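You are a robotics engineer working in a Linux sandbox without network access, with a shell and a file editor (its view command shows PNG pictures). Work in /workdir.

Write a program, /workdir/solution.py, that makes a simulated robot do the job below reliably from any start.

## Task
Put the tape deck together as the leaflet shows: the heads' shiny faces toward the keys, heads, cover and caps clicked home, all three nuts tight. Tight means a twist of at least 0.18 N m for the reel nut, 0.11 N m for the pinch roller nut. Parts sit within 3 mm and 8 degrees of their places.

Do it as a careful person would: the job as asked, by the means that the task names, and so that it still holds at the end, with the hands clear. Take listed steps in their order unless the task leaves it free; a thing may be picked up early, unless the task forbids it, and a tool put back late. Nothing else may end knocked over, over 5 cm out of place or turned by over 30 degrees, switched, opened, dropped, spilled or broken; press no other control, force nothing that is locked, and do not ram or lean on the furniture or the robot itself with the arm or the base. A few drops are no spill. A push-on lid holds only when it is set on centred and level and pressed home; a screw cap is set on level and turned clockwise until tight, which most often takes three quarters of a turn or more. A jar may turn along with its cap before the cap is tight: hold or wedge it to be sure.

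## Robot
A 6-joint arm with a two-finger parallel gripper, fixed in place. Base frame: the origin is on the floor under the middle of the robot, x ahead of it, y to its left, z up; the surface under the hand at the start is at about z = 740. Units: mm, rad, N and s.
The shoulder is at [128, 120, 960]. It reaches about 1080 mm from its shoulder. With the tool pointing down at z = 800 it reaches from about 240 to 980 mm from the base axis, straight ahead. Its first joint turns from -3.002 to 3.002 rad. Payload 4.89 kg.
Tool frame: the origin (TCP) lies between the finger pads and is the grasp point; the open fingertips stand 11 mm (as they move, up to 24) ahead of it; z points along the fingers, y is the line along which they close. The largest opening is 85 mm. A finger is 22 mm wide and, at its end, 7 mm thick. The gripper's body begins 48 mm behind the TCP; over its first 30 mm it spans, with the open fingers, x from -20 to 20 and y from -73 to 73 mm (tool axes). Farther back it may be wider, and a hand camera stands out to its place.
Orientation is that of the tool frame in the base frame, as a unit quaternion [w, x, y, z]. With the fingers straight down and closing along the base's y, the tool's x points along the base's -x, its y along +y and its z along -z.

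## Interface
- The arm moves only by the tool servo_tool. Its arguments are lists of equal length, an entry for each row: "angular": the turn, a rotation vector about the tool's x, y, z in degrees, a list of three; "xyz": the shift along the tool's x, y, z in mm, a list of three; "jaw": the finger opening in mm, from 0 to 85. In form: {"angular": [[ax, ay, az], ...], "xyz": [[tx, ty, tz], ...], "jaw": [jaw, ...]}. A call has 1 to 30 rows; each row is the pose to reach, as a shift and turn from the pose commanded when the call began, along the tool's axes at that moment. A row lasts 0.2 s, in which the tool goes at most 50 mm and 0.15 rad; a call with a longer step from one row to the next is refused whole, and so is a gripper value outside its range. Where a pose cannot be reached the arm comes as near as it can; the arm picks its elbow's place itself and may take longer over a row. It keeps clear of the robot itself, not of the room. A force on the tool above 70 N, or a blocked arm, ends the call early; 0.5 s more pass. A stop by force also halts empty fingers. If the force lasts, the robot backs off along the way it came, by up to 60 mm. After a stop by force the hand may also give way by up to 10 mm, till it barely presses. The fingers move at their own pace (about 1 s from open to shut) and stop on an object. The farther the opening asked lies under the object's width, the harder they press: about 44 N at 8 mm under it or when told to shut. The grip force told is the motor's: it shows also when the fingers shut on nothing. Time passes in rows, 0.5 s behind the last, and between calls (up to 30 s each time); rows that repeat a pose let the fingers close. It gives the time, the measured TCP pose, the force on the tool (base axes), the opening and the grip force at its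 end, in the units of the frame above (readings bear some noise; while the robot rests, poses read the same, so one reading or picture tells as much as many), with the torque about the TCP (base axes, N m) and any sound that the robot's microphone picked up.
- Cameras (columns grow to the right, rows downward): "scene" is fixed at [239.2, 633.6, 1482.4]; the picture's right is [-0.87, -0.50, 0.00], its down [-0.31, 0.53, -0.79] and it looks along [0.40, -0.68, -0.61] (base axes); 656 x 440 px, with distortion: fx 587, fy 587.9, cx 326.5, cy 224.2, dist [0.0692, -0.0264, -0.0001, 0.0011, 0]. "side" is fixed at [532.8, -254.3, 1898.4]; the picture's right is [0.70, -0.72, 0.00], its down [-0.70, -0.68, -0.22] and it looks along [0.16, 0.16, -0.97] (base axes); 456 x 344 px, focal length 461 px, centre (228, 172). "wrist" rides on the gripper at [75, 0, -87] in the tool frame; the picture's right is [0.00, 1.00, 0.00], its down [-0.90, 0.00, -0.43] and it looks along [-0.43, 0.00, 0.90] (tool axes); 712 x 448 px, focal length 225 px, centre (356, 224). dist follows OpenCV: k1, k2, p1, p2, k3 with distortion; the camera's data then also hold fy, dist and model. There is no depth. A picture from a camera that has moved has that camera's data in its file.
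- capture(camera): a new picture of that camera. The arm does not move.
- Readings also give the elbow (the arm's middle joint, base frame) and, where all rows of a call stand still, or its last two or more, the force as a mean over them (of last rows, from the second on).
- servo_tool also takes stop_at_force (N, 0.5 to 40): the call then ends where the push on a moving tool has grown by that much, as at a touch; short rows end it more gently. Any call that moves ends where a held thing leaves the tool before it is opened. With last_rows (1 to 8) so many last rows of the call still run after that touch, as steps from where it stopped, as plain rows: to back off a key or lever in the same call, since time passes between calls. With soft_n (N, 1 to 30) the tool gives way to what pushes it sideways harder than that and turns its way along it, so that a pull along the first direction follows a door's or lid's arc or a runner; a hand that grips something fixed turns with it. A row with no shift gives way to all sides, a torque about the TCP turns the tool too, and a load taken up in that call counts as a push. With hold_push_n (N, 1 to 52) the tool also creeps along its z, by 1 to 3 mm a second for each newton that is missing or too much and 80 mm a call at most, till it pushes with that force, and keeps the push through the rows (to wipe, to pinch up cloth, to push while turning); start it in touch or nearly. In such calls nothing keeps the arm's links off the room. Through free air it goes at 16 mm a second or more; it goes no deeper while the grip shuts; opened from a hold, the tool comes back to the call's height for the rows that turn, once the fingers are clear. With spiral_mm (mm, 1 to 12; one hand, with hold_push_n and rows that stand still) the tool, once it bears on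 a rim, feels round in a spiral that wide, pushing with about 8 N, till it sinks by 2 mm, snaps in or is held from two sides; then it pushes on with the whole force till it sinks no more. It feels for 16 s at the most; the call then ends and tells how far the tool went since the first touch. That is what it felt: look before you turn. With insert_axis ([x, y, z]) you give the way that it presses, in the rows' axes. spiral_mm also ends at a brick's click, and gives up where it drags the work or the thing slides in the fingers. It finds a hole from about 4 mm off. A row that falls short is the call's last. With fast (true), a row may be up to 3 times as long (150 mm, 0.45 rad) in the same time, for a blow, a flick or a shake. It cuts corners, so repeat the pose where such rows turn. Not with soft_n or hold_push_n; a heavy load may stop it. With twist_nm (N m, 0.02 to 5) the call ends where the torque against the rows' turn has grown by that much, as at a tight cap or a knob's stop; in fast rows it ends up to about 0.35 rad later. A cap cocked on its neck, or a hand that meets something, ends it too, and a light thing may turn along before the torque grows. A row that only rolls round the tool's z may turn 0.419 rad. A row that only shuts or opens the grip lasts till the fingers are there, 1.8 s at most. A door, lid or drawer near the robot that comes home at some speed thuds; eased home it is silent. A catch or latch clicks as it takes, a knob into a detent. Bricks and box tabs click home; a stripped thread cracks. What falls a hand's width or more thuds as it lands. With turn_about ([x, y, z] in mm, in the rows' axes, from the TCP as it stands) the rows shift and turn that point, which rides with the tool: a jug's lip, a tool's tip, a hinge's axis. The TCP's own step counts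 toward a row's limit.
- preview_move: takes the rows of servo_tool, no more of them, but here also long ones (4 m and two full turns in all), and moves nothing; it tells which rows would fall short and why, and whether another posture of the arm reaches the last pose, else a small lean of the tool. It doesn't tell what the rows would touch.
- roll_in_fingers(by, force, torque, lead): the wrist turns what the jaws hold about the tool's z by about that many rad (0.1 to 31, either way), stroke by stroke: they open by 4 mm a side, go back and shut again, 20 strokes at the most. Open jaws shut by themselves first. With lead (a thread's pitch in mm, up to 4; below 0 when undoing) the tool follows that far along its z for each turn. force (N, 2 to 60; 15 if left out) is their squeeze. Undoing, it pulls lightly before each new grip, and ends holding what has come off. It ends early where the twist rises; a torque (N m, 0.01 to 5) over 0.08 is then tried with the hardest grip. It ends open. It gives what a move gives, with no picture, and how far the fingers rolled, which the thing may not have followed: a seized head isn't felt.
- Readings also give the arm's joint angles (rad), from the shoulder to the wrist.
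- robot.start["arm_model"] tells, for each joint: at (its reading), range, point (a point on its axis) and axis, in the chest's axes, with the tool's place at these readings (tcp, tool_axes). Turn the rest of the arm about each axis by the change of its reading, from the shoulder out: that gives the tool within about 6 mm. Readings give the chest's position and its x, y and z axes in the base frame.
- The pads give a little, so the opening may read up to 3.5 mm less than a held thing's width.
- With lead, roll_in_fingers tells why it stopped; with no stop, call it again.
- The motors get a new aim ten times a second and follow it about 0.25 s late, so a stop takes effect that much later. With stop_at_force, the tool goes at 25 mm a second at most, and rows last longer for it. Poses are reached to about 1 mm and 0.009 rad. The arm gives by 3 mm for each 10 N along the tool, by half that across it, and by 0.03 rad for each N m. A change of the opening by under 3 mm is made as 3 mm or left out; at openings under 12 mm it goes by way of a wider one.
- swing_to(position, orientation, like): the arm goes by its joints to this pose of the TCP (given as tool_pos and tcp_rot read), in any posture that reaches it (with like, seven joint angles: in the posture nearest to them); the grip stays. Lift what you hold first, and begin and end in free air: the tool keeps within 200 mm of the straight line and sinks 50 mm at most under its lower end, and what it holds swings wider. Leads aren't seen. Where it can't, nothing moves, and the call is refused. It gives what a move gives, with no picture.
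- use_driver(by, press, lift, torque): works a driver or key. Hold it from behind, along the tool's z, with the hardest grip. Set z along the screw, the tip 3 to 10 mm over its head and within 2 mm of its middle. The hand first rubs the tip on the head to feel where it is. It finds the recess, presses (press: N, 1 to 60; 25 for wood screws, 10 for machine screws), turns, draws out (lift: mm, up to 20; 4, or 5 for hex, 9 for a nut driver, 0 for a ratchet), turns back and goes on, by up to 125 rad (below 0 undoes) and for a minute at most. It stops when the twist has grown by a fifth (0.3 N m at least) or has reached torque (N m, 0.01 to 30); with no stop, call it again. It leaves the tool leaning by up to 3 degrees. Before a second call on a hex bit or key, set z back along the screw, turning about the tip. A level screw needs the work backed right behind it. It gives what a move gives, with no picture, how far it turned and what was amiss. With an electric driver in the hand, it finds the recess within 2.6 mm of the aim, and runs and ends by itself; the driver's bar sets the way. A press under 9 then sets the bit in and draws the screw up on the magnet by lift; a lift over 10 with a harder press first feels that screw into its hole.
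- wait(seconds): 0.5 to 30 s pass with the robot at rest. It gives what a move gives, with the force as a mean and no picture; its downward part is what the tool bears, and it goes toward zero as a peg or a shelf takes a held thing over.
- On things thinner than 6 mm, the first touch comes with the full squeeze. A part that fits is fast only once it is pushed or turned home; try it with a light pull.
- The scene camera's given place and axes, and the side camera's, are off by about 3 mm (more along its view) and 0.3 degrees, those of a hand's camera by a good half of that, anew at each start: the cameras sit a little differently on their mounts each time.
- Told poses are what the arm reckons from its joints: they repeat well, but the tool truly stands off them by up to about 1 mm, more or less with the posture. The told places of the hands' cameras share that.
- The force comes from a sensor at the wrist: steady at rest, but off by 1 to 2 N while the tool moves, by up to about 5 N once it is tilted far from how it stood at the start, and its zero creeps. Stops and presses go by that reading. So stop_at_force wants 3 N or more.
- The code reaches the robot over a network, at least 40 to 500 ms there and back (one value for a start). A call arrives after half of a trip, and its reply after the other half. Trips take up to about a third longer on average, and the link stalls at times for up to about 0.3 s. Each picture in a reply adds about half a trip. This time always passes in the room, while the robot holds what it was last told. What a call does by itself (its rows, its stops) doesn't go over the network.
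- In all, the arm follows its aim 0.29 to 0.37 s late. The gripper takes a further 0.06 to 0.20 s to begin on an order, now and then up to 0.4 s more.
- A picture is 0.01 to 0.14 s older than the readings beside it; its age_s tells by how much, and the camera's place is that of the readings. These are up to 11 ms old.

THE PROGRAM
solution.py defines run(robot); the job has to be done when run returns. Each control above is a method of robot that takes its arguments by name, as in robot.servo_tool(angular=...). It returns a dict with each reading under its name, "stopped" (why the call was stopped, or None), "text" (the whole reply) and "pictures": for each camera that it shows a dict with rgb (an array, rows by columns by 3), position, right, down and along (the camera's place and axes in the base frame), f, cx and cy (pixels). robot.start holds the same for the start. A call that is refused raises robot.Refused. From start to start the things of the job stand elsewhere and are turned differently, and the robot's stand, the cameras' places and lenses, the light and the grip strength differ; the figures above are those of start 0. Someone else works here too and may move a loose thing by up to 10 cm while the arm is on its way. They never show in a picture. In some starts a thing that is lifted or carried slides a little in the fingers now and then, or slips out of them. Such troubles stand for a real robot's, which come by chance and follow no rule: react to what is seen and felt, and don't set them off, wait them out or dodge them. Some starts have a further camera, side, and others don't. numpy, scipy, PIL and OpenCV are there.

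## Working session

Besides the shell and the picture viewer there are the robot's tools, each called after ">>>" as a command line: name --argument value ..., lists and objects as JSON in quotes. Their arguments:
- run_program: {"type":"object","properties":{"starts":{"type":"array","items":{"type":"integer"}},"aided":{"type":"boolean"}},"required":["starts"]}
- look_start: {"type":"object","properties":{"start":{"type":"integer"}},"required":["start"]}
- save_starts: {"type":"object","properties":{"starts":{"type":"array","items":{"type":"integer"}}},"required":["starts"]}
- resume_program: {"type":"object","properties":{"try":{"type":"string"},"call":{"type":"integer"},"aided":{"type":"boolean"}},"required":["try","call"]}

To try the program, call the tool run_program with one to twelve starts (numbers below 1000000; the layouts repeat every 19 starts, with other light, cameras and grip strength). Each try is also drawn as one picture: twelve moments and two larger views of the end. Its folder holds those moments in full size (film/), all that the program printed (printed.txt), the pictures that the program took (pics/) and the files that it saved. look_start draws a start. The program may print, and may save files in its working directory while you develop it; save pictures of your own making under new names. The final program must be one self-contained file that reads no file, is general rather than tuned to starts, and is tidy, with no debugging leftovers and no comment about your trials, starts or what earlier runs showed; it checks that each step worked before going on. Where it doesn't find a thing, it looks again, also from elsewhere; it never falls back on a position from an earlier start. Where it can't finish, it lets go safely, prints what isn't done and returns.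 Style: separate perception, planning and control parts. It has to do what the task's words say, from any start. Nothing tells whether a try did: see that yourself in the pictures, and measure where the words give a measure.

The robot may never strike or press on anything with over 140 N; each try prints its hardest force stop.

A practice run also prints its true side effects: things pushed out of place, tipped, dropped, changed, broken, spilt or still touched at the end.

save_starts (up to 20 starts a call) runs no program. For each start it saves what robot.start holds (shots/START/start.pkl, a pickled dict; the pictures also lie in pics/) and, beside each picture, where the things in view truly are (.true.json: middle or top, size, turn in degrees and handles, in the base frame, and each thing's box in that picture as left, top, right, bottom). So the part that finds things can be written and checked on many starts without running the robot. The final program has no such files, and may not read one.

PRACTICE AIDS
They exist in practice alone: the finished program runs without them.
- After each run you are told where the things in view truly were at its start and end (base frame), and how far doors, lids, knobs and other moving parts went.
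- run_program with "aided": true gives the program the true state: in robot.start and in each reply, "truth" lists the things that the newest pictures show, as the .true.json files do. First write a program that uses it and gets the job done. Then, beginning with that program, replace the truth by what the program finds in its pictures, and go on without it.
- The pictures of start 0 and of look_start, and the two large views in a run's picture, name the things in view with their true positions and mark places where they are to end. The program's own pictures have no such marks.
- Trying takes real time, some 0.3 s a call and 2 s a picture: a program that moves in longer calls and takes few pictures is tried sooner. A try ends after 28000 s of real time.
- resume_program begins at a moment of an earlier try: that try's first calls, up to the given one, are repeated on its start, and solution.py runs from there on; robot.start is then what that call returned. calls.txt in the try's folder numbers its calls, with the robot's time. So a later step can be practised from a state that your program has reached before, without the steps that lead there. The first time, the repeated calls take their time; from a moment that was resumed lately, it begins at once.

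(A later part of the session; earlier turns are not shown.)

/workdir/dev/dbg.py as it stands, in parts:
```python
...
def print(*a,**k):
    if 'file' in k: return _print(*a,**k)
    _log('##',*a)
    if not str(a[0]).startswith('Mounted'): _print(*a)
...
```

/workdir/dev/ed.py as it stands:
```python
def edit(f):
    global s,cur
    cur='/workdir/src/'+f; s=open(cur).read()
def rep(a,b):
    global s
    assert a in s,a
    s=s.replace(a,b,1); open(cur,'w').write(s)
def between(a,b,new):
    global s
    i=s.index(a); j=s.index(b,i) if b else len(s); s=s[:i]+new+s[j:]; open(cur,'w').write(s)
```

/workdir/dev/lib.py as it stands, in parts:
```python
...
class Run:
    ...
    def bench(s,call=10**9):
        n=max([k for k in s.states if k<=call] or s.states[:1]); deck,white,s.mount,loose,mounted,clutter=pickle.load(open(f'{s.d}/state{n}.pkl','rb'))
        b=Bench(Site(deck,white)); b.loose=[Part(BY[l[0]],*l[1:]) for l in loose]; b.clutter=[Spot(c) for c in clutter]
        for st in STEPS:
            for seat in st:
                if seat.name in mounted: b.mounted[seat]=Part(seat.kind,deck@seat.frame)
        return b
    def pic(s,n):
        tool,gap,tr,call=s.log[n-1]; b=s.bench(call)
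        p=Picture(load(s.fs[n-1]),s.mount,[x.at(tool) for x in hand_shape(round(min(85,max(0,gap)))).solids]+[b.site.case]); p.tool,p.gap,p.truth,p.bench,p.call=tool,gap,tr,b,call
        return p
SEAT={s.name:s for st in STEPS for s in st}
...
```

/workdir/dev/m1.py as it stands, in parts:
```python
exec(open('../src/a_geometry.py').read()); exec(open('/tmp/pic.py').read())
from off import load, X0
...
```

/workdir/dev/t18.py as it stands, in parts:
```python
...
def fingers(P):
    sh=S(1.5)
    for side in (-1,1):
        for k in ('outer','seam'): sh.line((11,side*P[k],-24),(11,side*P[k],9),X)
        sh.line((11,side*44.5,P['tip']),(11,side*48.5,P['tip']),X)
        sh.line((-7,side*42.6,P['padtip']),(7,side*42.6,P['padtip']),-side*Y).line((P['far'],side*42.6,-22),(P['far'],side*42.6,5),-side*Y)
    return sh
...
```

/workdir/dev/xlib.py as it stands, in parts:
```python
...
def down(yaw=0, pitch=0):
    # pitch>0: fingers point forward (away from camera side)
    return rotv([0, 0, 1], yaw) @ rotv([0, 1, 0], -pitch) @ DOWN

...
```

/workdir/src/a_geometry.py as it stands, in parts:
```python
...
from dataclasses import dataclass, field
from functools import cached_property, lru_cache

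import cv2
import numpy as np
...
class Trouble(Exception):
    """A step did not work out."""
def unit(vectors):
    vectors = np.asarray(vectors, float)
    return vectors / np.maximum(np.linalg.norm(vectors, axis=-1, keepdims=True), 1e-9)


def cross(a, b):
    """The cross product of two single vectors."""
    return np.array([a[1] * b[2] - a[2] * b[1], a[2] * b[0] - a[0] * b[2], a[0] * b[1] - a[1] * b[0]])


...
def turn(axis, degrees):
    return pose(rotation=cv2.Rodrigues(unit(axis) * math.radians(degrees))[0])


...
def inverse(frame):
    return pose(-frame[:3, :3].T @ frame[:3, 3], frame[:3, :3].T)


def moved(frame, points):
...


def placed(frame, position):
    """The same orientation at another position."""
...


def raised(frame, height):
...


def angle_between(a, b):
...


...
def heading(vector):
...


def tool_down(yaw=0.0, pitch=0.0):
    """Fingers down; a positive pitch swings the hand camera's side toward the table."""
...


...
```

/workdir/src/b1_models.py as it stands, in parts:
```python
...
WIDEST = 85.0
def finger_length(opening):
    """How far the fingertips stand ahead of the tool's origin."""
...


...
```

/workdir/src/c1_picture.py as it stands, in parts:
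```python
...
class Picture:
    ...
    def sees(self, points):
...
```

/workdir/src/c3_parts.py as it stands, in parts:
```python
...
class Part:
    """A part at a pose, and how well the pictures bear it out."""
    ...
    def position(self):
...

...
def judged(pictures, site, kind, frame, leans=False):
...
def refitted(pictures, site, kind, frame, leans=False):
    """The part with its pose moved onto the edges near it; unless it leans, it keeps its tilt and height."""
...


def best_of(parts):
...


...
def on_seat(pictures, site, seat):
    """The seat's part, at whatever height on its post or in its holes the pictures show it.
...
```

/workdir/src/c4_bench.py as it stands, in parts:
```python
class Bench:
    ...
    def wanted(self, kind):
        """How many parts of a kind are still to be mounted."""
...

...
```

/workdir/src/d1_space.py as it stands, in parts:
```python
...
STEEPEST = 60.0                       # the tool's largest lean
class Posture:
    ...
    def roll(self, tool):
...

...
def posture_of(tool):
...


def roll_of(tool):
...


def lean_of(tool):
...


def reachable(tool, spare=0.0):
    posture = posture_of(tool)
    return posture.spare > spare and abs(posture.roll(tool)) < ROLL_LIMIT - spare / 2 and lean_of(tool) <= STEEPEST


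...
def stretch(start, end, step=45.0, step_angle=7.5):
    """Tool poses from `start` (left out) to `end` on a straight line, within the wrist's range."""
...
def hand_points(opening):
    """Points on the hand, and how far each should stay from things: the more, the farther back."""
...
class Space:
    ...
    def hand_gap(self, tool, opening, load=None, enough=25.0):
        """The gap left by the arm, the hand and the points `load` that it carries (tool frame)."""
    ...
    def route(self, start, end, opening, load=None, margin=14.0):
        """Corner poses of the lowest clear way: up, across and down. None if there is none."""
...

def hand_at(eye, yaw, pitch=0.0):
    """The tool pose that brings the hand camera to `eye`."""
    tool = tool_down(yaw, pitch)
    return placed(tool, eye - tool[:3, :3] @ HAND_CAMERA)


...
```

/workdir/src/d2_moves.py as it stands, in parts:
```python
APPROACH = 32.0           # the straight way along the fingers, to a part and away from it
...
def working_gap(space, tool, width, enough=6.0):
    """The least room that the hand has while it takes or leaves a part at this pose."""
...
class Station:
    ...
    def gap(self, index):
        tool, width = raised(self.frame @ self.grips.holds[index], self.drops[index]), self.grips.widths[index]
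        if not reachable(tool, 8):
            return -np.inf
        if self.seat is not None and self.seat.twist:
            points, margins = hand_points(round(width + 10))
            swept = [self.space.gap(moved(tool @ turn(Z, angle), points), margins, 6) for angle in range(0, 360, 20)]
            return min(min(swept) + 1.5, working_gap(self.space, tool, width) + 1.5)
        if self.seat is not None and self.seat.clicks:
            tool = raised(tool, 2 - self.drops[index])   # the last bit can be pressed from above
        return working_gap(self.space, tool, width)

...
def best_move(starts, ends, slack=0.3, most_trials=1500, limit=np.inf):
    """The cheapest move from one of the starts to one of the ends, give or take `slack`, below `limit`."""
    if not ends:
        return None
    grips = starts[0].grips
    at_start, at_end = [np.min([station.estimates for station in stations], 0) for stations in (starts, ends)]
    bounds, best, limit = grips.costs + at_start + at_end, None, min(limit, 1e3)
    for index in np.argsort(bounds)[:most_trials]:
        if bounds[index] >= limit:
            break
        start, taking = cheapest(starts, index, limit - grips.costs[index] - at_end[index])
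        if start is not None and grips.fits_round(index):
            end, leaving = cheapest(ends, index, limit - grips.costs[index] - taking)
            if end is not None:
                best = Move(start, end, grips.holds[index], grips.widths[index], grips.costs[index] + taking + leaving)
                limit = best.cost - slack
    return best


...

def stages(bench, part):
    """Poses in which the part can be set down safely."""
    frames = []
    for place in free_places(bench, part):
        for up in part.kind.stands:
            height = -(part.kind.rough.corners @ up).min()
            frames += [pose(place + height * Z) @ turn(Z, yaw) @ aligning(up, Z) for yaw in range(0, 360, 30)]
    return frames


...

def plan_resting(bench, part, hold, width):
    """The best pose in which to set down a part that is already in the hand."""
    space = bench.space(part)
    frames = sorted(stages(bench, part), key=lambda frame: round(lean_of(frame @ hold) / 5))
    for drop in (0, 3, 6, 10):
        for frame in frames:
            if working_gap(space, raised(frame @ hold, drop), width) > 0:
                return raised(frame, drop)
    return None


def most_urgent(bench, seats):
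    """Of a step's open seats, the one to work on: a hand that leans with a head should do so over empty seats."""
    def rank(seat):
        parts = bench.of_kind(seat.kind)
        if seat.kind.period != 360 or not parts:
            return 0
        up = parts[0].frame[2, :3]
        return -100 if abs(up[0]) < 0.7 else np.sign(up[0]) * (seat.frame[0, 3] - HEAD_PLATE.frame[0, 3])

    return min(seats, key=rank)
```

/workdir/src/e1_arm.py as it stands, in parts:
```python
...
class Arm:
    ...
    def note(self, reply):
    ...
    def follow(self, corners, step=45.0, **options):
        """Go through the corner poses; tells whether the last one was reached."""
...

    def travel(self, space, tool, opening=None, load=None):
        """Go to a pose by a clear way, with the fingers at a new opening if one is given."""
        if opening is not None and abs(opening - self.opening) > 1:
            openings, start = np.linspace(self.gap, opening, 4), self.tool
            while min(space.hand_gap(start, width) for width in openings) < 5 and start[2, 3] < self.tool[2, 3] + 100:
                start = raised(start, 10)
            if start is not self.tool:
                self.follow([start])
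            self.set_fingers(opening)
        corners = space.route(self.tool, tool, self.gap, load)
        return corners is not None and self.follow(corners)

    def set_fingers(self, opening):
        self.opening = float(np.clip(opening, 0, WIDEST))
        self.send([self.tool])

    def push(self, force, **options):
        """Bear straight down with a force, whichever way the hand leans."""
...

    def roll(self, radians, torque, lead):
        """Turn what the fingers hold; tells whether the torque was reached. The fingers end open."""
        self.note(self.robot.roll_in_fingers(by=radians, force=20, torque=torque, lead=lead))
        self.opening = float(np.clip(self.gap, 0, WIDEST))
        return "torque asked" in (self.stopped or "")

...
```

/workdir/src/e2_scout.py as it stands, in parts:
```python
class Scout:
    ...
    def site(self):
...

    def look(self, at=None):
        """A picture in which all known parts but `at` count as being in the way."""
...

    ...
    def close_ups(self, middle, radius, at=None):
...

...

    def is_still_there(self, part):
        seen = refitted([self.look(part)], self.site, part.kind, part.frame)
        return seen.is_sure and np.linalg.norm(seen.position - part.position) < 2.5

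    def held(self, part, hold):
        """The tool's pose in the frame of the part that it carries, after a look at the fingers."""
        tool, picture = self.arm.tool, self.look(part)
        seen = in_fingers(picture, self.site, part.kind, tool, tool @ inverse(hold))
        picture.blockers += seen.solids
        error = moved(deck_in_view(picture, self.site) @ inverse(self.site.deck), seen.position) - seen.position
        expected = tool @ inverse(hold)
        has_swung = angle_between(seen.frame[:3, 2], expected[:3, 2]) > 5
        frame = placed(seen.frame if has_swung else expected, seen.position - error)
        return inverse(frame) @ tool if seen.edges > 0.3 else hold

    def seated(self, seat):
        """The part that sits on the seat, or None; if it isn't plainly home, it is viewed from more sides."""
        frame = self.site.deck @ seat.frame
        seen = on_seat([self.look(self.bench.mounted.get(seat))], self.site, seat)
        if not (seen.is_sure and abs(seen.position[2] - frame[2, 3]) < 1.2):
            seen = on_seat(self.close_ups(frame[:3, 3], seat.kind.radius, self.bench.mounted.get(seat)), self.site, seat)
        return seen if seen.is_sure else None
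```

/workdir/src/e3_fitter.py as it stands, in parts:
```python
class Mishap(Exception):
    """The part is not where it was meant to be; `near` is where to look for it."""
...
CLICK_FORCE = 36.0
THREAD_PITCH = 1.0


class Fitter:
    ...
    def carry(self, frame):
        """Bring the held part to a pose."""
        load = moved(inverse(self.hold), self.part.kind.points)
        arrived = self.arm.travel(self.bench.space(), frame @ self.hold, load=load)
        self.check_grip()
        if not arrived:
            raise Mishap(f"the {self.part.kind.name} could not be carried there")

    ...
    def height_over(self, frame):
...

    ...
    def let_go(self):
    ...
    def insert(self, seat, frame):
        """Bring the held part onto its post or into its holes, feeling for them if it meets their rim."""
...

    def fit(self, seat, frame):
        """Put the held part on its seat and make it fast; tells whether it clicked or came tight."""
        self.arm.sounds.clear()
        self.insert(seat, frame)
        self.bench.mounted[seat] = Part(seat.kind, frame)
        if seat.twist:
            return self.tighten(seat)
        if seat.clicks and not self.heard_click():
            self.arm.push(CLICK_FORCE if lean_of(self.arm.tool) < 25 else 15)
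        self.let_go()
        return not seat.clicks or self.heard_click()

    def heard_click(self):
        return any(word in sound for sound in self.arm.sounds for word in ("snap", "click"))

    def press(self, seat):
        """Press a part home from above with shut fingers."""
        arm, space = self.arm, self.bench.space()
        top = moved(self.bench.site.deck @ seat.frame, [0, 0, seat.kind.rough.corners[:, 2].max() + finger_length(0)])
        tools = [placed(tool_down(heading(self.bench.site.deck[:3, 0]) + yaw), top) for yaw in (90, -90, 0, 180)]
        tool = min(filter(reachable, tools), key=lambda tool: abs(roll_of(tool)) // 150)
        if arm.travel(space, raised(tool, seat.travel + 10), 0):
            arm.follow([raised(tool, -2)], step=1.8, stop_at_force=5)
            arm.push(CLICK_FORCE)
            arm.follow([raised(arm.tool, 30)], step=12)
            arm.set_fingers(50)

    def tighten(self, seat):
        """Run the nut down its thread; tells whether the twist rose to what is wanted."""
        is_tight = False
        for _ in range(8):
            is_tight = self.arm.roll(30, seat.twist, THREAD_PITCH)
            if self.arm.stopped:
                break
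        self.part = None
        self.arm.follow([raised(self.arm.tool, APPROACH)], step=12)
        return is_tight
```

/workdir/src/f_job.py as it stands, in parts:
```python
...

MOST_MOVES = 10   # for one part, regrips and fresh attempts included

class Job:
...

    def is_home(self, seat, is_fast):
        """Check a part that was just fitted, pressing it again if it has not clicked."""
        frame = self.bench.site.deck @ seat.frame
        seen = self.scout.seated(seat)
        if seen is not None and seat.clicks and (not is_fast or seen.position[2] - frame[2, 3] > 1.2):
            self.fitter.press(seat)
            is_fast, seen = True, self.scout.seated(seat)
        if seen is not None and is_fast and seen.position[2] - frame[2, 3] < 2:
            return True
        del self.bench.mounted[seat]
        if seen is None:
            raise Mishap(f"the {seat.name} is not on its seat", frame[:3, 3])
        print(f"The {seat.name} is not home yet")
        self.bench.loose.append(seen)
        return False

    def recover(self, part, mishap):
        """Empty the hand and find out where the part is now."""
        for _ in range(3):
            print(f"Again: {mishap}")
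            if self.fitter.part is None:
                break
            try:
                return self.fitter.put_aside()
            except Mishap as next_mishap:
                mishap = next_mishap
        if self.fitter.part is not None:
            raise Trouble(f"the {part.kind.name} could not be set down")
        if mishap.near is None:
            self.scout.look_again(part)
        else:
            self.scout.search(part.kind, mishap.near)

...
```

>>> resume_program --try "015_start0" --call 319

```text
start 0: the program ran to its end; ended at 910 s after 60 calls; force stops 0; side effects: none; picture: runs/016_start0/film.png
truly, at the start (base frame, mm): reel platter middle [817.0, 152.0, 754.0], turned -90.0 degrees; supply reel middle [913.0, 252.0, 755.0], turned -90.0 degrees; guide roller middle [565.0, -15.0, 747.0], turned -17.0 degrees; reel platter middle [535.0, -144.0, 745.0], turned 98.0 degrees; take-up reel middle [913.0, -392.0, 755.0], turned -90.0 degrees; guide roller middle [646.0, -452.0, 756.0], turned -128.0 degrees; capstan sleeve middle [650.0, 256.0, 759.0], turned -61.0 degrees; pinch roller middle [598.0, -109.0, 746.0], turned 12.0 degrees; reel nut middle [803.0, 275.0, 757.0], turned -90.0 degrees; roller cap middle [719.0, 124.0, 755.0], turned -111.0 degrees; reel nut middle [594.0, -369.0, 748.0], turned -121.0 degrees; roller cap middle [551.0, -231.0, 746.0], turned 138.0 degrees; erase head middle [631.0, 107.0, 751.0], turned 180.0 degrees; record head middle [596.0, 175.0, 748.0], turned -101.0 degrees; playback head middle [585.0, 137.0, 748.0], turned 56.0 degrees; head cover middle [685.0, -360.0, 767.0], turned -90.0 degrees
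truly, at the end (base frame, mm): reel platter middle [817.0, 152.0, 754.0], turned -90.0 degrees; supply reel middle [913.0, 252.0, 755.0], turned -90.0 degrees; guide roller middle [565.0, -15.0, 747.0], turned -17.0 degrees; reel platter middle [535.0, -144.0, 745.0], turned 98.0 degrees; take-up reel middle [913.0, -392.0, 755.0], turned -90.0 degrees; guide roller middle [646.0, -452.0, 756.0], turned -128.0 degrees; capstan sleeve middle [739.0, -136.0, 820.0], turned -1.0 degrees; pinch roller middle [713.0, -145.0, 816.0], turned -106.0 degrees; reel nut middle [803.0, 275.0, 757.0], turned -90.0 degrees; roller cap middle [719.0, 124.0, 755.0], turned -111.0 degrees; reel nut middle [594.0, -369.0, 748.0], turned -121.0 degrees; roller cap middle [551.0, -231.0, 746.0], turned 138.0 degrees; erase head middle [732.0, -23.0, 822.0], turned -90.0 degrees; record head middle [732.0, -51.0, 822.0], turned -90.0 degrees; playback head middle [732.0, -79.0, 823.0], turned -90.0 degrees; head cover middle [732.0, -50.0, 826.0], turned -90.0 degrees
one
back t 625.6 [-0.2 -0.4 27.8] yaw -123 gap 28.5 F [-0.7  0.1 -0.1] 0.01 None None None None
roll2 t 633.3 [-0.3 -0.7 27.6] yaw 157 gap 31.2 F [-0.5 -0.7 -0.1] 0.0 1.396 2 None None
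roll3 t 643.9 [-0.3 -0.6 27.3] yaw 157 gap 31.5 F [-0.6 -0.2 -0.1] -0.01 1.396 2 None None
roll4 t 654.6 [-0.2 -0.4 26.9] yaw 157 gap 31.5 F [ 0.2  0.2 -0.3] 0.01 1.396 2 None None
roll5 t 665.2 [-0.  -0.5 26.7] yaw 157 gap 31.5 F [-0.7 -0.2 -0.5] 0.0 1.396 2 None None
roll6 t 676.2 [-0.1 -0.7 26.7] yaw 157 gap 31.5 F [-0.4  0.1 -0.6] 0.01 1.396 2 None None
roll7 t 686.8 [-0.  -0.2 26.4] yaw 157 gap 31.2 F [-0.2 -0.4 -0. ] 0.0 1.396 2 None None
roll8 t 697.7 [-0.  -0.1 25.5] yaw 157 gap 31.5 F [-0.3 -0.3 -0.3] 0.0 1.396 2 None None
roll9 t 708.4 [-0.2 -0.4 26.7] yaw 157 gap 31.5 F [-1.1 -0.4  0. ] 0.01 1.396 2 None None
roll10 t 719.4 [-0.2 -0.6 25.6] yaw 157 gap 31.5 F [-0.6 -0.3  0.1] 0.01 1.396 2 None None
roll11 t 730.1 [-0.1 -0.5 25.6] yaw 157 gap 31.2 F [-0.5 -0.4 -0.2] 0.0 1.396 2 None None
roll12 t 740.9 [-0.1 -0.1 25.1] yaw 157 gap 31.5 F [-0.8 -0.1 -0.1] 0.01 1.396 2 None None
roll13 t 751.8 [ 0.1 -0.6 25. ] yaw 157 gap 31.5 F [-0.3 -0.6 -0.1] 0.02 1.396 2 None None
roll14 t 762.5 [-0.  -0.6 24.7] yaw 157 gap 31.5 F [-0.4 -0.  -0. ] 0.0 1.396 2 None None
roll15 t 773.1 [-0.  -0.9 24.8] yaw 157 gap 31.5 F [-0.  -0.2 -0.2] 0.01 1.396 2 None None
roll16 t 783.7 [-0.  -0.5 24.5] yaw 157 gap 31.5 F [-0.6 -0.3  0. ] -0.01 1.396 2 None None
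roll17 t 794.7 [-0.3 -0.4 24. ] yaw 157 gap 31.5 F [-0.3  0.3 -0.1] 0.01 1.396 2 None None
roll18 t 805.6 [-0.  -0.1 23.7] yaw 157 gap 31.5 F [-0.4 -0.2  0.2] -0.01 1.396 2 None None
roll19 t 816.2 [-0.2 -0.5 24. ] yaw 157 gap 31.5 F [-0.5 -0.   0.5] 0.0 1.396 2 None None
roll20 t 826.9 [-0.  -0.1 23.3] yaw 157 gap 31.2 F [-0.6 -0.6 -0.1] 0.01 1.396 2 None None
roll21 t 837.9 [-0.2 -0.5 23.2] yaw 157 gap 31.2 F [-1.1 -0.5  0.4] -0.01 1.396 2 None None
roll22 t 848.5 [-0.2 -0.7 23. ] yaw 157 gap 31.5 F [-0.5 -0.5 -0.1] 0.0 1.396 2 None None
roll23 t 859.2 [ 0.1 -0.2 22.8] yaw 157 gap 31.5 F [-0.7 -0.1 -0.1] -0.01 1.396 2 None None
roll24 t 869.8 [-0.  -0.5 22.5] yaw 157 gap 31.5 F [-0.3 -0.4  0.5] -0.02 1.396 2 None None
roll25 t 880.8 [-0.1 -0.3 22.4] yaw 157 gap 31.2 F [-0.8 -0.1 -0.1] -0.02 1.396 2 None None
roll26 t 891.7 [-0.  -0.5 22. ] yaw 157 gap 31.5 F [-0.5 -0.5  0.1] 0.0 1.396 2 None None
roll27 t 908.5 [-0.5 -0.1 22.6] yaw -137 gap 31.5 F [-0.5 -0.4 -0. ] 0.01 0.506 2 the twist at the wrist rose to the torque asked for None
```

```bash
cd /workdir; python - <<'EOF'
exec(open('/workdir/dev/ed.py').read())
edit('a_geometry.py')
rep("from functools import cached_property, lru_cache\n","from functools import cached_property, lru_cache\nfrom itertools import takewhile\n")
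edit('d1_space.py')
rep('''lean_of(tool) <= STEEPEST
''','''lean_of(tool) < STEEPEST + 6
''')
rep('''def hand_at(''','''    def low_way(self, start, end, opening, load):
        """The corners of a level way toward `end` as far as it is clear, so that what slips won't fall far."""
        ways = []
        for lift in (0, 12, 24, 36):
            first = raised(start, lift)
            poses = stretch(first, placed(end, [*end[:2, 3], first[2, 3]]), 15)
            clear = list(takewhile(lambda tool: self.hand_gap(tool, opening, load, 13) > 12, poses))[:-1]
            if clear and first[2, 3] < end[2, 3] + 25:
                ways.append((np.linalg.norm(clear[-1][:3, 3] - first[:3, 3]) - 2 * lift, [first, clear[-1]]))
        return max(ways + [(30, [])], key=lambda way: way[0])[1]


def hand_at(''')
s=open(cur).read().replace("        return None\n\n\n    def low_way","        return None\n\n    def low_way"); open(cur,'w').write(s)
edit('d2_moves.py')
rep('''        if self.seat is not None and self.seat.twist:
            points, margins = hand_points(round(width + 10))
            swept = [self.space.gap(moved(tool @ turn(Z, angle), points), margins, 6) for angle in range(0, 360, 20)]
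            return min(min(swept) + 1.5, working_gap(self.space, tool, width) + 1.5)
''','')
rep('''def stages(bench, part):
    """Poses in which the part can be set down safely."""''','''def stages(bench, part, ups=None):
    """Poses in which the part can be set down safely, or with one of `ups` pointing up."""''')
rep("for up in part.kind.stands:","for up in ups or part.kind.stands:")
between('def plan_resting(','def most_urgent(','''def plan_resting(bench, part, hold, width):
    """The best pose in which to let go of a part that is already in the hand."""
    space = bench.space(part)
    as_it_hangs = -hold[:3, 2]
    for ups, drops in ((part.kind.stands, (0, 3)), (part.kind.rests, (0, 3, 6)), ([as_it_hangs], (0, 3, 6, 10))):
        frames = sorted(stages(bench, part, ups), key=lambda frame: round(lean_of(frame @ hold) / 5))
        for drop in drops:
            for frame in frames:
                if reachable(frame @ hold, 8) and working_gap(space, raised(frame @ hold, drop), width) > 0:
                    return raised(frame, drop)
    return None


def plan_strokes(space, kind, frame):
    """For a nut whose seat is at `frame`: the tool's pose where a stroke begins, and how far it may turn."""
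    width = kind.pinches[0].width
    tool = placed(tool_down(), moved(frame, [0, 0, finger_length(width) - 2]))
    tools = [posture_of(tool).unrolled @ turn(Z, roll) for roll in range(-160, 161, 5)]
    is_clear = [space.hand_gap(tool, width + 11, enough=2) > 1.5 for tool in tools]
    spans = [5 * min(len(list(takewhile(bool, is_clear[i:]))) - 1, 32) for i in range(len(tools))]
    best = max(range(len(tools)), key=lambda i: spans[i] - 0.01 * abs(5 * i + spans[i] / 2 - 160))
    if spans[best] < 20:
        raise Trouble(f"there is no room to turn the {kind.name}")
    return tools[best], spans[best]


''')
edit('e1_arm.py')
between('    def travel(','    def set_fingers(','''    def travel(self, space, tool, opening):
        """Go to a pose by a clear way, with empty fingers at a new opening; tells whether it was reached."""
        if abs(opening - self.opening) > 1:
            openings, start = np.linspace(self.gap, opening, 4), self.tool
            while min(space.hand_gap(start, width) for width in openings) < 5 and start[2, 3] < self.tool[2, 3] + 100:
                start = raised(start, 10)
            if start is not self.tool:
                self.follow([start])
            self.set_fingers(opening)
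        corners = space.route(self.tool, tool, self.gap)
        return corners is not None and self.follow(corners)

    def carry(self, space, tool, load):
        """The same with a load, which stays low for as long as it can."""
        for first in (space.low_way(self.tool, tool, self.gap, load), []):
            corners = space.route(first[-1] if first else self.tool, tool, self.gap, load)
            if corners is not None:
                return self.follow(first + corners, step=32)
        return False

''')
rep('''    def roll(self, radians, torque, lead):
        """Turn what the fingers hold; tells whether the torque was reached. The fingers end open."""
        self.note(self.robot.roll_in_fingers(by=radians, force=20, torque=torque, lead=lead))
        self.opening = float(np.clip(self.gap, 0, WIDEST))
''','''    def roll(self, degrees, torque, lead):
        """Grip, turn and let go; tells whether the torque was reached."""
        self.note(self.robot.roll_in_fingers(by=math.radians(degrees), force=20, torque=torque, lead=lead))
''')
edit('e2_scout.py')
between('    def is_still_there(','    def held(','''    def is_still_there(self, part):
        picture = self.look(part)
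        seen = refitted([picture], self.site, part.kind, part.frame)
        aside = cross(seen.position - part.position, unit(part.position - picture.eye))
        return (seen.is_sure or seen.edges > 0.34) and np.linalg.norm(aside) < 3

''')
between('    def seated(',None,'''    def seated(self, seat, is_doubtful=False):
        """The part that sits on the seat, or None; if it isn't plainly home, it is viewed from more sides."""
        frame, part = self.site.deck @ seat.frame, self.bench.mounted.get(seat)
        seen = on_seat([self.look(part)], self.site, seat)
        if is_doubtful or not (seen.is_sure and abs(seen.position[2] - frame[2, 3]) < 1.5):
            pictures = self.close_ups(frame[:3, 3], seat.kind.radius, part)
            seen = on_seat(pictures, self.site, seat) if pictures else seen
            if is_doubtful and seen.is_sure and seat.kind.telltale is not None:
                twins = [judged(pictures, self.site, seat.kind, seen.frame @ turn(axis, 180)) for axis in (X, Y)]
                seen.frame = best_of([seen] + twins).frame
        return seen if seen.is_sure else None
''')
edit('e3_fitter.py')
rep("arrived = self.arm.travel(self.bench.space(), frame @ self.hold, load=load)","arrived = self.arm.carry(self.bench.space(), frame @ self.hold, load)")
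between('    def fit(','    def heard_click(','''    def fit(self, seat, frame):
        """Put the held part on its seat and make it fast; tells whether it clicked or came tight."""
        self.arm.sounds.clear()
        self.insert(seat, frame)
        self.bench.mounted[seat], rise = Part(seat.kind, frame), self.height_over(frame)
        if seat.clicks and not self.heard_click():
            self.arm.push(CLICK_FORCE if lean_of(self.arm.tool) < 25 else 15)
        self.let_go()
        return self.tighten(seat, rise) if seat.twist else not seat.clicks or self.heard_click()

''')
rep('''        """Press a part home from above with shut fingers."""''','''        """Press a part home from above with shut fingers; tells whether it has clicked."""''')
rep('''            arm.set_fingers(50)
''','''            arm.set_fingers(50)
        return self.heard_click()
''')
between('    def tighten(',None,'''    def tighten(self, seat, rise):
        """Run down a nut that stands `rise` above its seat; tells whether the twist rose to what is wanted."""
        arm, space = self.arm, self.bench.space(self.bench.mounted[seat])
        start, stroke = plan_strokes(space, seat.kind, self.bench.site.deck @ seat.frame)
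        opening, is_tight = seat.kind.pinches[0].width + 10, False
        if not arm.travel(self.bench.space(), raised(start, rise + 25), opening):
            return False
        if arm.follow([raised(start, rise)], step=5, stop_at_force=8):
            for turned in np.arange(0, MOST_TURNS, stroke / 360):
                arm.follow([raised(start, max(0, rise - turned * THREAD_PITCH))])
                is_tight = arm.roll(stroke, seat.twist, THREAD_PITCH)
                if arm.stopped:
                    break
        arm.follow([raised(arm.tool, APPROACH)], step=12)
        return is_tight
''')
rep("THREAD_PITCH = 1.0\n","THREAD_PITCH, MOST_TURNS = 1.0, 9\n")
edit('f_job.py')
rep("MOST_MOVES = 10","MOST_MOVES = 14")
between('    def is_home(','    def recover(','''    def is_home(self, seat, is_fast):
        """Check a part that was just fitted, and press or turn it again while it is not fast or not down."""
        frame = self.bench.site.deck @ seat.frame
        for attempt in range(3):
            seen = self.scout.seated(seat, is_doubtful=attempt > 0 and not is_fast)
            if seen is None:
                break
            rise, tilt = seen.position[2] - frame[2, 3], angle_between(seen.frame[:3, 2], Z)
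            if rise < 2 and tilt < 6 and (is_fast or (seat.clicks and attempt == 2 and rise < 1.3)):
                return True
            if attempt == 2 or tilt > 30 or not (seat.clicks or seat.twist):
                break
            is_fast = self.fitter.press(seat) if seat.clicks else self.fitter.tighten(seat, max(rise, 0))
        if seat.twist and seen is not None and rise < seat.travel - 2.5:
            raise Trouble(f"the {seat.name} does not come tight")
        del self.bench.mounted[seat]
        if seen is None:
            raise Mishap(f"the {seat.name} is not on its seat", frame[:3, 3])
        print(f"The {seat.name} is not home yet")
        self.bench.loose.append(seen)
        return False

''')
EOF
cat > dev/t28.py <<'EOF'
exec(open('/workdir/dev/lib.py').read())
r=Run('015_start21'); b=r.bench(315)
for n in ('pinch roller nut','left reel nut'):
    if 'reel' in n: b=r.bench(505)
    t,sp=plan_strokes(b.space(),SEAT[n].kind,b.site.deck@SEAT[n].frame); print(n,sp,roll_of(t),heading((inverse(b.site.deck)@t)[:3,1]))
# false positives on empty seats
worst={}
for d in ('015_start21','015_start46'):
    r=Run(d); done={}
    for l in open(r.d+'/log.txt'):
        if 'Mounted:' in l: done[l.split('Mounted: ')[1].strip()]=int(l.split()[0])
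    for l in open(r.d+'/log.txt'):
        if 'on_seat' in l:
            n=int(l.split(' pic ')[1].split()[0]); p=r.pic(n)
            for name,c in done.items():
                seat=SEAT[name]; F=p.bench.site.deck@seat.frame
                if c>p.call+20 and np.linalg.norm(p.eye-F[:3,3])<190 and p.sees(F[None,:3,3]).all():
                    q=on_seat([p],p.bench.site,seat); worst.setdefault(seat.kind.name,[]).append(round(q.edges+.4*q.colour,2) if q.edges>.28 else round(q.edges,2))
for k,v in worst.items(): print(k,len(v),sorted(v)[-4:])
EOF
python dev/t28.py
```

```text
pinch roller nut 80 -70.0 -122.29066917230716
left reel nut 160 -80.0 -98.62517303343749
playback head 2 [np.float64(0.13), np.float64(0.28)]
head cover 6 [np.float64(0.18), np.float64(0.18), np.float64(0.19), np.float64(0.26)]
capstan sleeve 5 [np.float64(0.12), np.float64(0.13), np.float64(0.15), np.float64(0.16)]
pinch roller 9 [np.float64(0.11), np.float64(0.11), np.float64(0.12), np.float64(0.12)]
pinch roller nut 11 [np.float64(0.12), np.float64(0.13), np.float64(0.16), np.float64(0.16)]
reel platter 13 [np.float64(0.17), np.float64(0.2), np.float64(0.2), np.float64(0.24)]
take-up reel 12 [np.float64(0.09), np.float64(0.11), np.float64(0.16), np.float64(0.16)]
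reel nut 22 [np.float64(0.2), np.float64(0.22), np.float64(0.26), np.float64(0.29)]
guide roller 8 [np.float64(0.12), np.float64(0.14), np.float64(0.15), np.float64(0.17)]
roller cap 15 [np.float64(0.13), np.float64(0.13), np.float64(0.13), np.float64(0.22)]
supply reel 5 [np.float64(0.06), np.float64(0.06), np.float64(0.14), np.float64(0.22)]
record head 2 [np.float64(0.1), np.float64(0.32)]
```

```bash
cd /workdir && cat build.sh && wc -l src/* && cat dev/dbg.py && cat dev/lg.sh
```

```text
cd /workdir; cat src/*.py "$@" > solution.py; python -m pyflakes solution.py 2>/dev/null; python -c "import ast;ast.parse(open('/workdir/solution.py').read())"; wc -l solution.py
   281 src/a_geometry.py
    85 src/b1_models.py
   185 src/b2_parts.py
   255 src/c1_picture.py
   105 src/c2_spots.py
   271 src/c3_parts.py
    40 src/c4_bench.py
   218 src/d1_space.py
   287 src/d2_moves.py
    85 src/e1_arm.py
   131 src/e2_scout.py
   158 src/e3_fitter.py
   112 src/f_job.py
  2213 total


# ---- dev instrumentation
import pickle, time, resource
np.set_printoptions(suppress=True, precision=1, linewidth=200)
_LOG=open('log.txt','w'); _PICS=[]; _N=[0]
def _log(*a):
    print(_N[0], *a, file=_LOG, flush=True)
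def _wrap(cls,name,fn):
    orig=getattr(cls,name) if isinstance(cls,type) else cls[name]
    def w(*a,**k):
        r=orig(*a,**k); fn(r,*a,**k); return r
    if isinstance(cls,type): setattr(cls,name,w)
    else: cls[name]=w
def _pp(p): return 'None' if p is None else f'{p.kind.name} {p.position} up{np.round(p.frame[2,:3]*10)} s{p.score:.0f} e{p.edges:.2f} c{p.colour:.2f}{" leans" if p.leans else ""}'
_J=[None]; _INH=[]
def _note(r,arm,rep):
    if rep.get('heard') or rep.get('stopped'): _log('  t',rep['time_s'],arm.tool[:3,3],'F',arm.force,'gap',arm.gap,rep.get('heard') or '',(rep.get('stopped') or '').replace('stopped in row','r').split(';')[0][:70],rep.get('the tool went since the first touch',''),rep.get('fingers rolled',''))
_wrap(Arm,'note',_note)
_wrap(Arm,'roll',lambda r,arm,*a:_log('  roll',r,arm.tool[:3,3],arm.reply.get('fingers rolled'),arm.reply.get('strokes'),arm.reply['time_s']))
_wrap(Arm,'push',lambda r,arm,f,**k:_log('  push',f,k,'at',(arm.tool@inverse(_J[0].fitter.hold))[:3,3]-_J[0]._end[:3,3] if _J[0].fitter.part else arm.tool[:3,3]))
_wrap(Bench,'add',lambda r,b,p:_log('add',_pp(p),p in b.loose))
def _plan(r,b,p,seat=None):
    if r: _J[0]._end=r.end.frame
    _log('PLAN',_pp(p),'->',None if r is None else f'{r.end.seat.name if r.end.seat else r.end.frame[:3,3]} up{r.end.frame[2,:3].round()} lean {lean_of(r.start.frame@r.hold):.0f}>{lean_of(r.end.frame@r.hold):.0f} tip{moved(r.hold,[0,0,finger_length(r.width)])} cost {r.cost:.1f} cpu {time.process_time():.0f}')
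    pickle.dump((b.site.deck,b.site.white,_J[0].arm.mount,[(q.kind.name,q.frame,q.score,q.edges,q.colour,q.leans) for q in b.loose],[s.name for s in b.mounted],[c.cells for c in b.clutter]),open(f'state{_N[0]}.pkl','wb'))
_wrap(globals(),'plan_move',_plan)
def _inf(r,pic,site,kind,tool,exp):
    d=r.position-exp[:3,3]; _INH.append((len(_PICS),kind.name,exp)); pickle.dump(_INH,open('inhand.pkl','wb')); a=np.degrees(inverse(tool)[:3,:3]@exp[:3,:3]@twist_between(exp,r.frame))
    _log('  inhand',d,round(a[1]),f'e{r.edges:.2f} c{r.colour:.2f}','pic',len(_PICS),_tr(kind,r))
_wrap(globals(),'in_fingers',_inf)
_wrap(globals(),'deck_in_view',lambda r,p,s:_log('  deck',r[:2,3]-s.deck[:2,3]))
def _tr(kind,r):
    t=[t for t in (_PICS[-1][2] or []) if t.get('name')==kind.name and 'centre' in t]
    if not t: return ''
    c=moved(r.frame,[0,0,-4 if 'head' in kind.name else 0]); t=min(t,key=lambda t:np.linalg.norm(c-t['centre']))
    return f'err{c-t["centre"]} tilt{t["tilt"]}'
_wrap(globals(),'on_seat',lambda r,pics,site,seat:_log('  on_seat',len(pics),(inverse(site.deck@seat.frame)@r.frame)[:3,3],f'e{r.edges:.2f} c{r.colour:.2f}','pic',len(_PICS),_tr(seat.kind,r)))
_wrap(Scout,'is_still_there',lambda r,s,p:_log('  there',r,_LAST[0] and _pp(_LAST[0]),'pic',len(_PICS),_tr(p.kind,p)))
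_LAST=[None]
_wrap(globals(),'refitted',lambda r,*a,**k:_LAST.__setitem__(0,r))
_wrap(Fitter,'lower',lambda r,f,fr,**k:_log('  lower',(f.arm.tool@inverse(f.hold))[:3,3]-fr[:3,3]))
_wrap(Fitter,"press",lambda r,f,s:_log("  pressed",f.arm.sounds))
_wrap(Fitter,'take',lambda r,f,*a:_log('  took gap',f.arm.gap))
_wrap(Scout,'calibrate',lambda r,s,p:_log('calib',round(r,2),s.site.deck[:3,3],s.arm.mount[:3,3],len(p)))
_wrap(Scout,'examine',lambda r,s,sp,*a:_log('examined',len(sp),'missing',[k.name for k in s.bench.missing()],'clutter',[(c.middle.round().tolist(),round(c.radius)) for c in s.bench.clutter]))
_wrap(Arm,'travel',lambda r,a,sp,tool,*x,**k:r or _log('  travel failed',a.tool[:3,3],tool[:3,3],a.stopped))
_print=print
def print(*a,**k):
    if 'file' in k: return _print(*a,**k)
    _log('##',*a)
    if not str(a[0]).startswith('Mounted'): _print(*a)
_run=run; _init=Job.__init__
def _i(self,robot): _J[0]=self; _init(self,robot); _HOOK(self)
Job.__init__=_i
def _HOOK(job): pass
def run(robot):
    class R:
        def __getattr__(s,n):
            v=getattr(robot,n)
            if n not in ('capture','servo_tool','roll_in_fingers','wait'): return v
            def f(**k):
                r=v(**k); _N[0]+=1
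                if n=='capture' and _J[0] and hasattr(_J[0],'arm'): _PICS.append((_J[0].arm.tool,_J[0].arm.gap,r.get('truth'),_N[0]))
                return r
            return f
    try: _run(R())
    finally:
        pickle.dump(_PICS,open('pics.pkl','wb'))
        _log('cpu',time.process_time(),'MB',resource.getrusage(resource.RUSAGE_SELF).ru_maxrss//1024,'sim',_J[0].arm.reply['time_s'])
# lg.sh dir [from] [count]
awk -v a=${2:-0} '/examined/&&!f{f=1} f&&$1>=a' /workdir/runs/$1/log.txt | head -${3:-400} | sed 's/  */ /g; s/\[ /[/g; s/the force on the tool changed by as much as was asked/touch/; s/it sank and bears again, or is held from two sides/sank/' | cut -c1-${W:-190}
```

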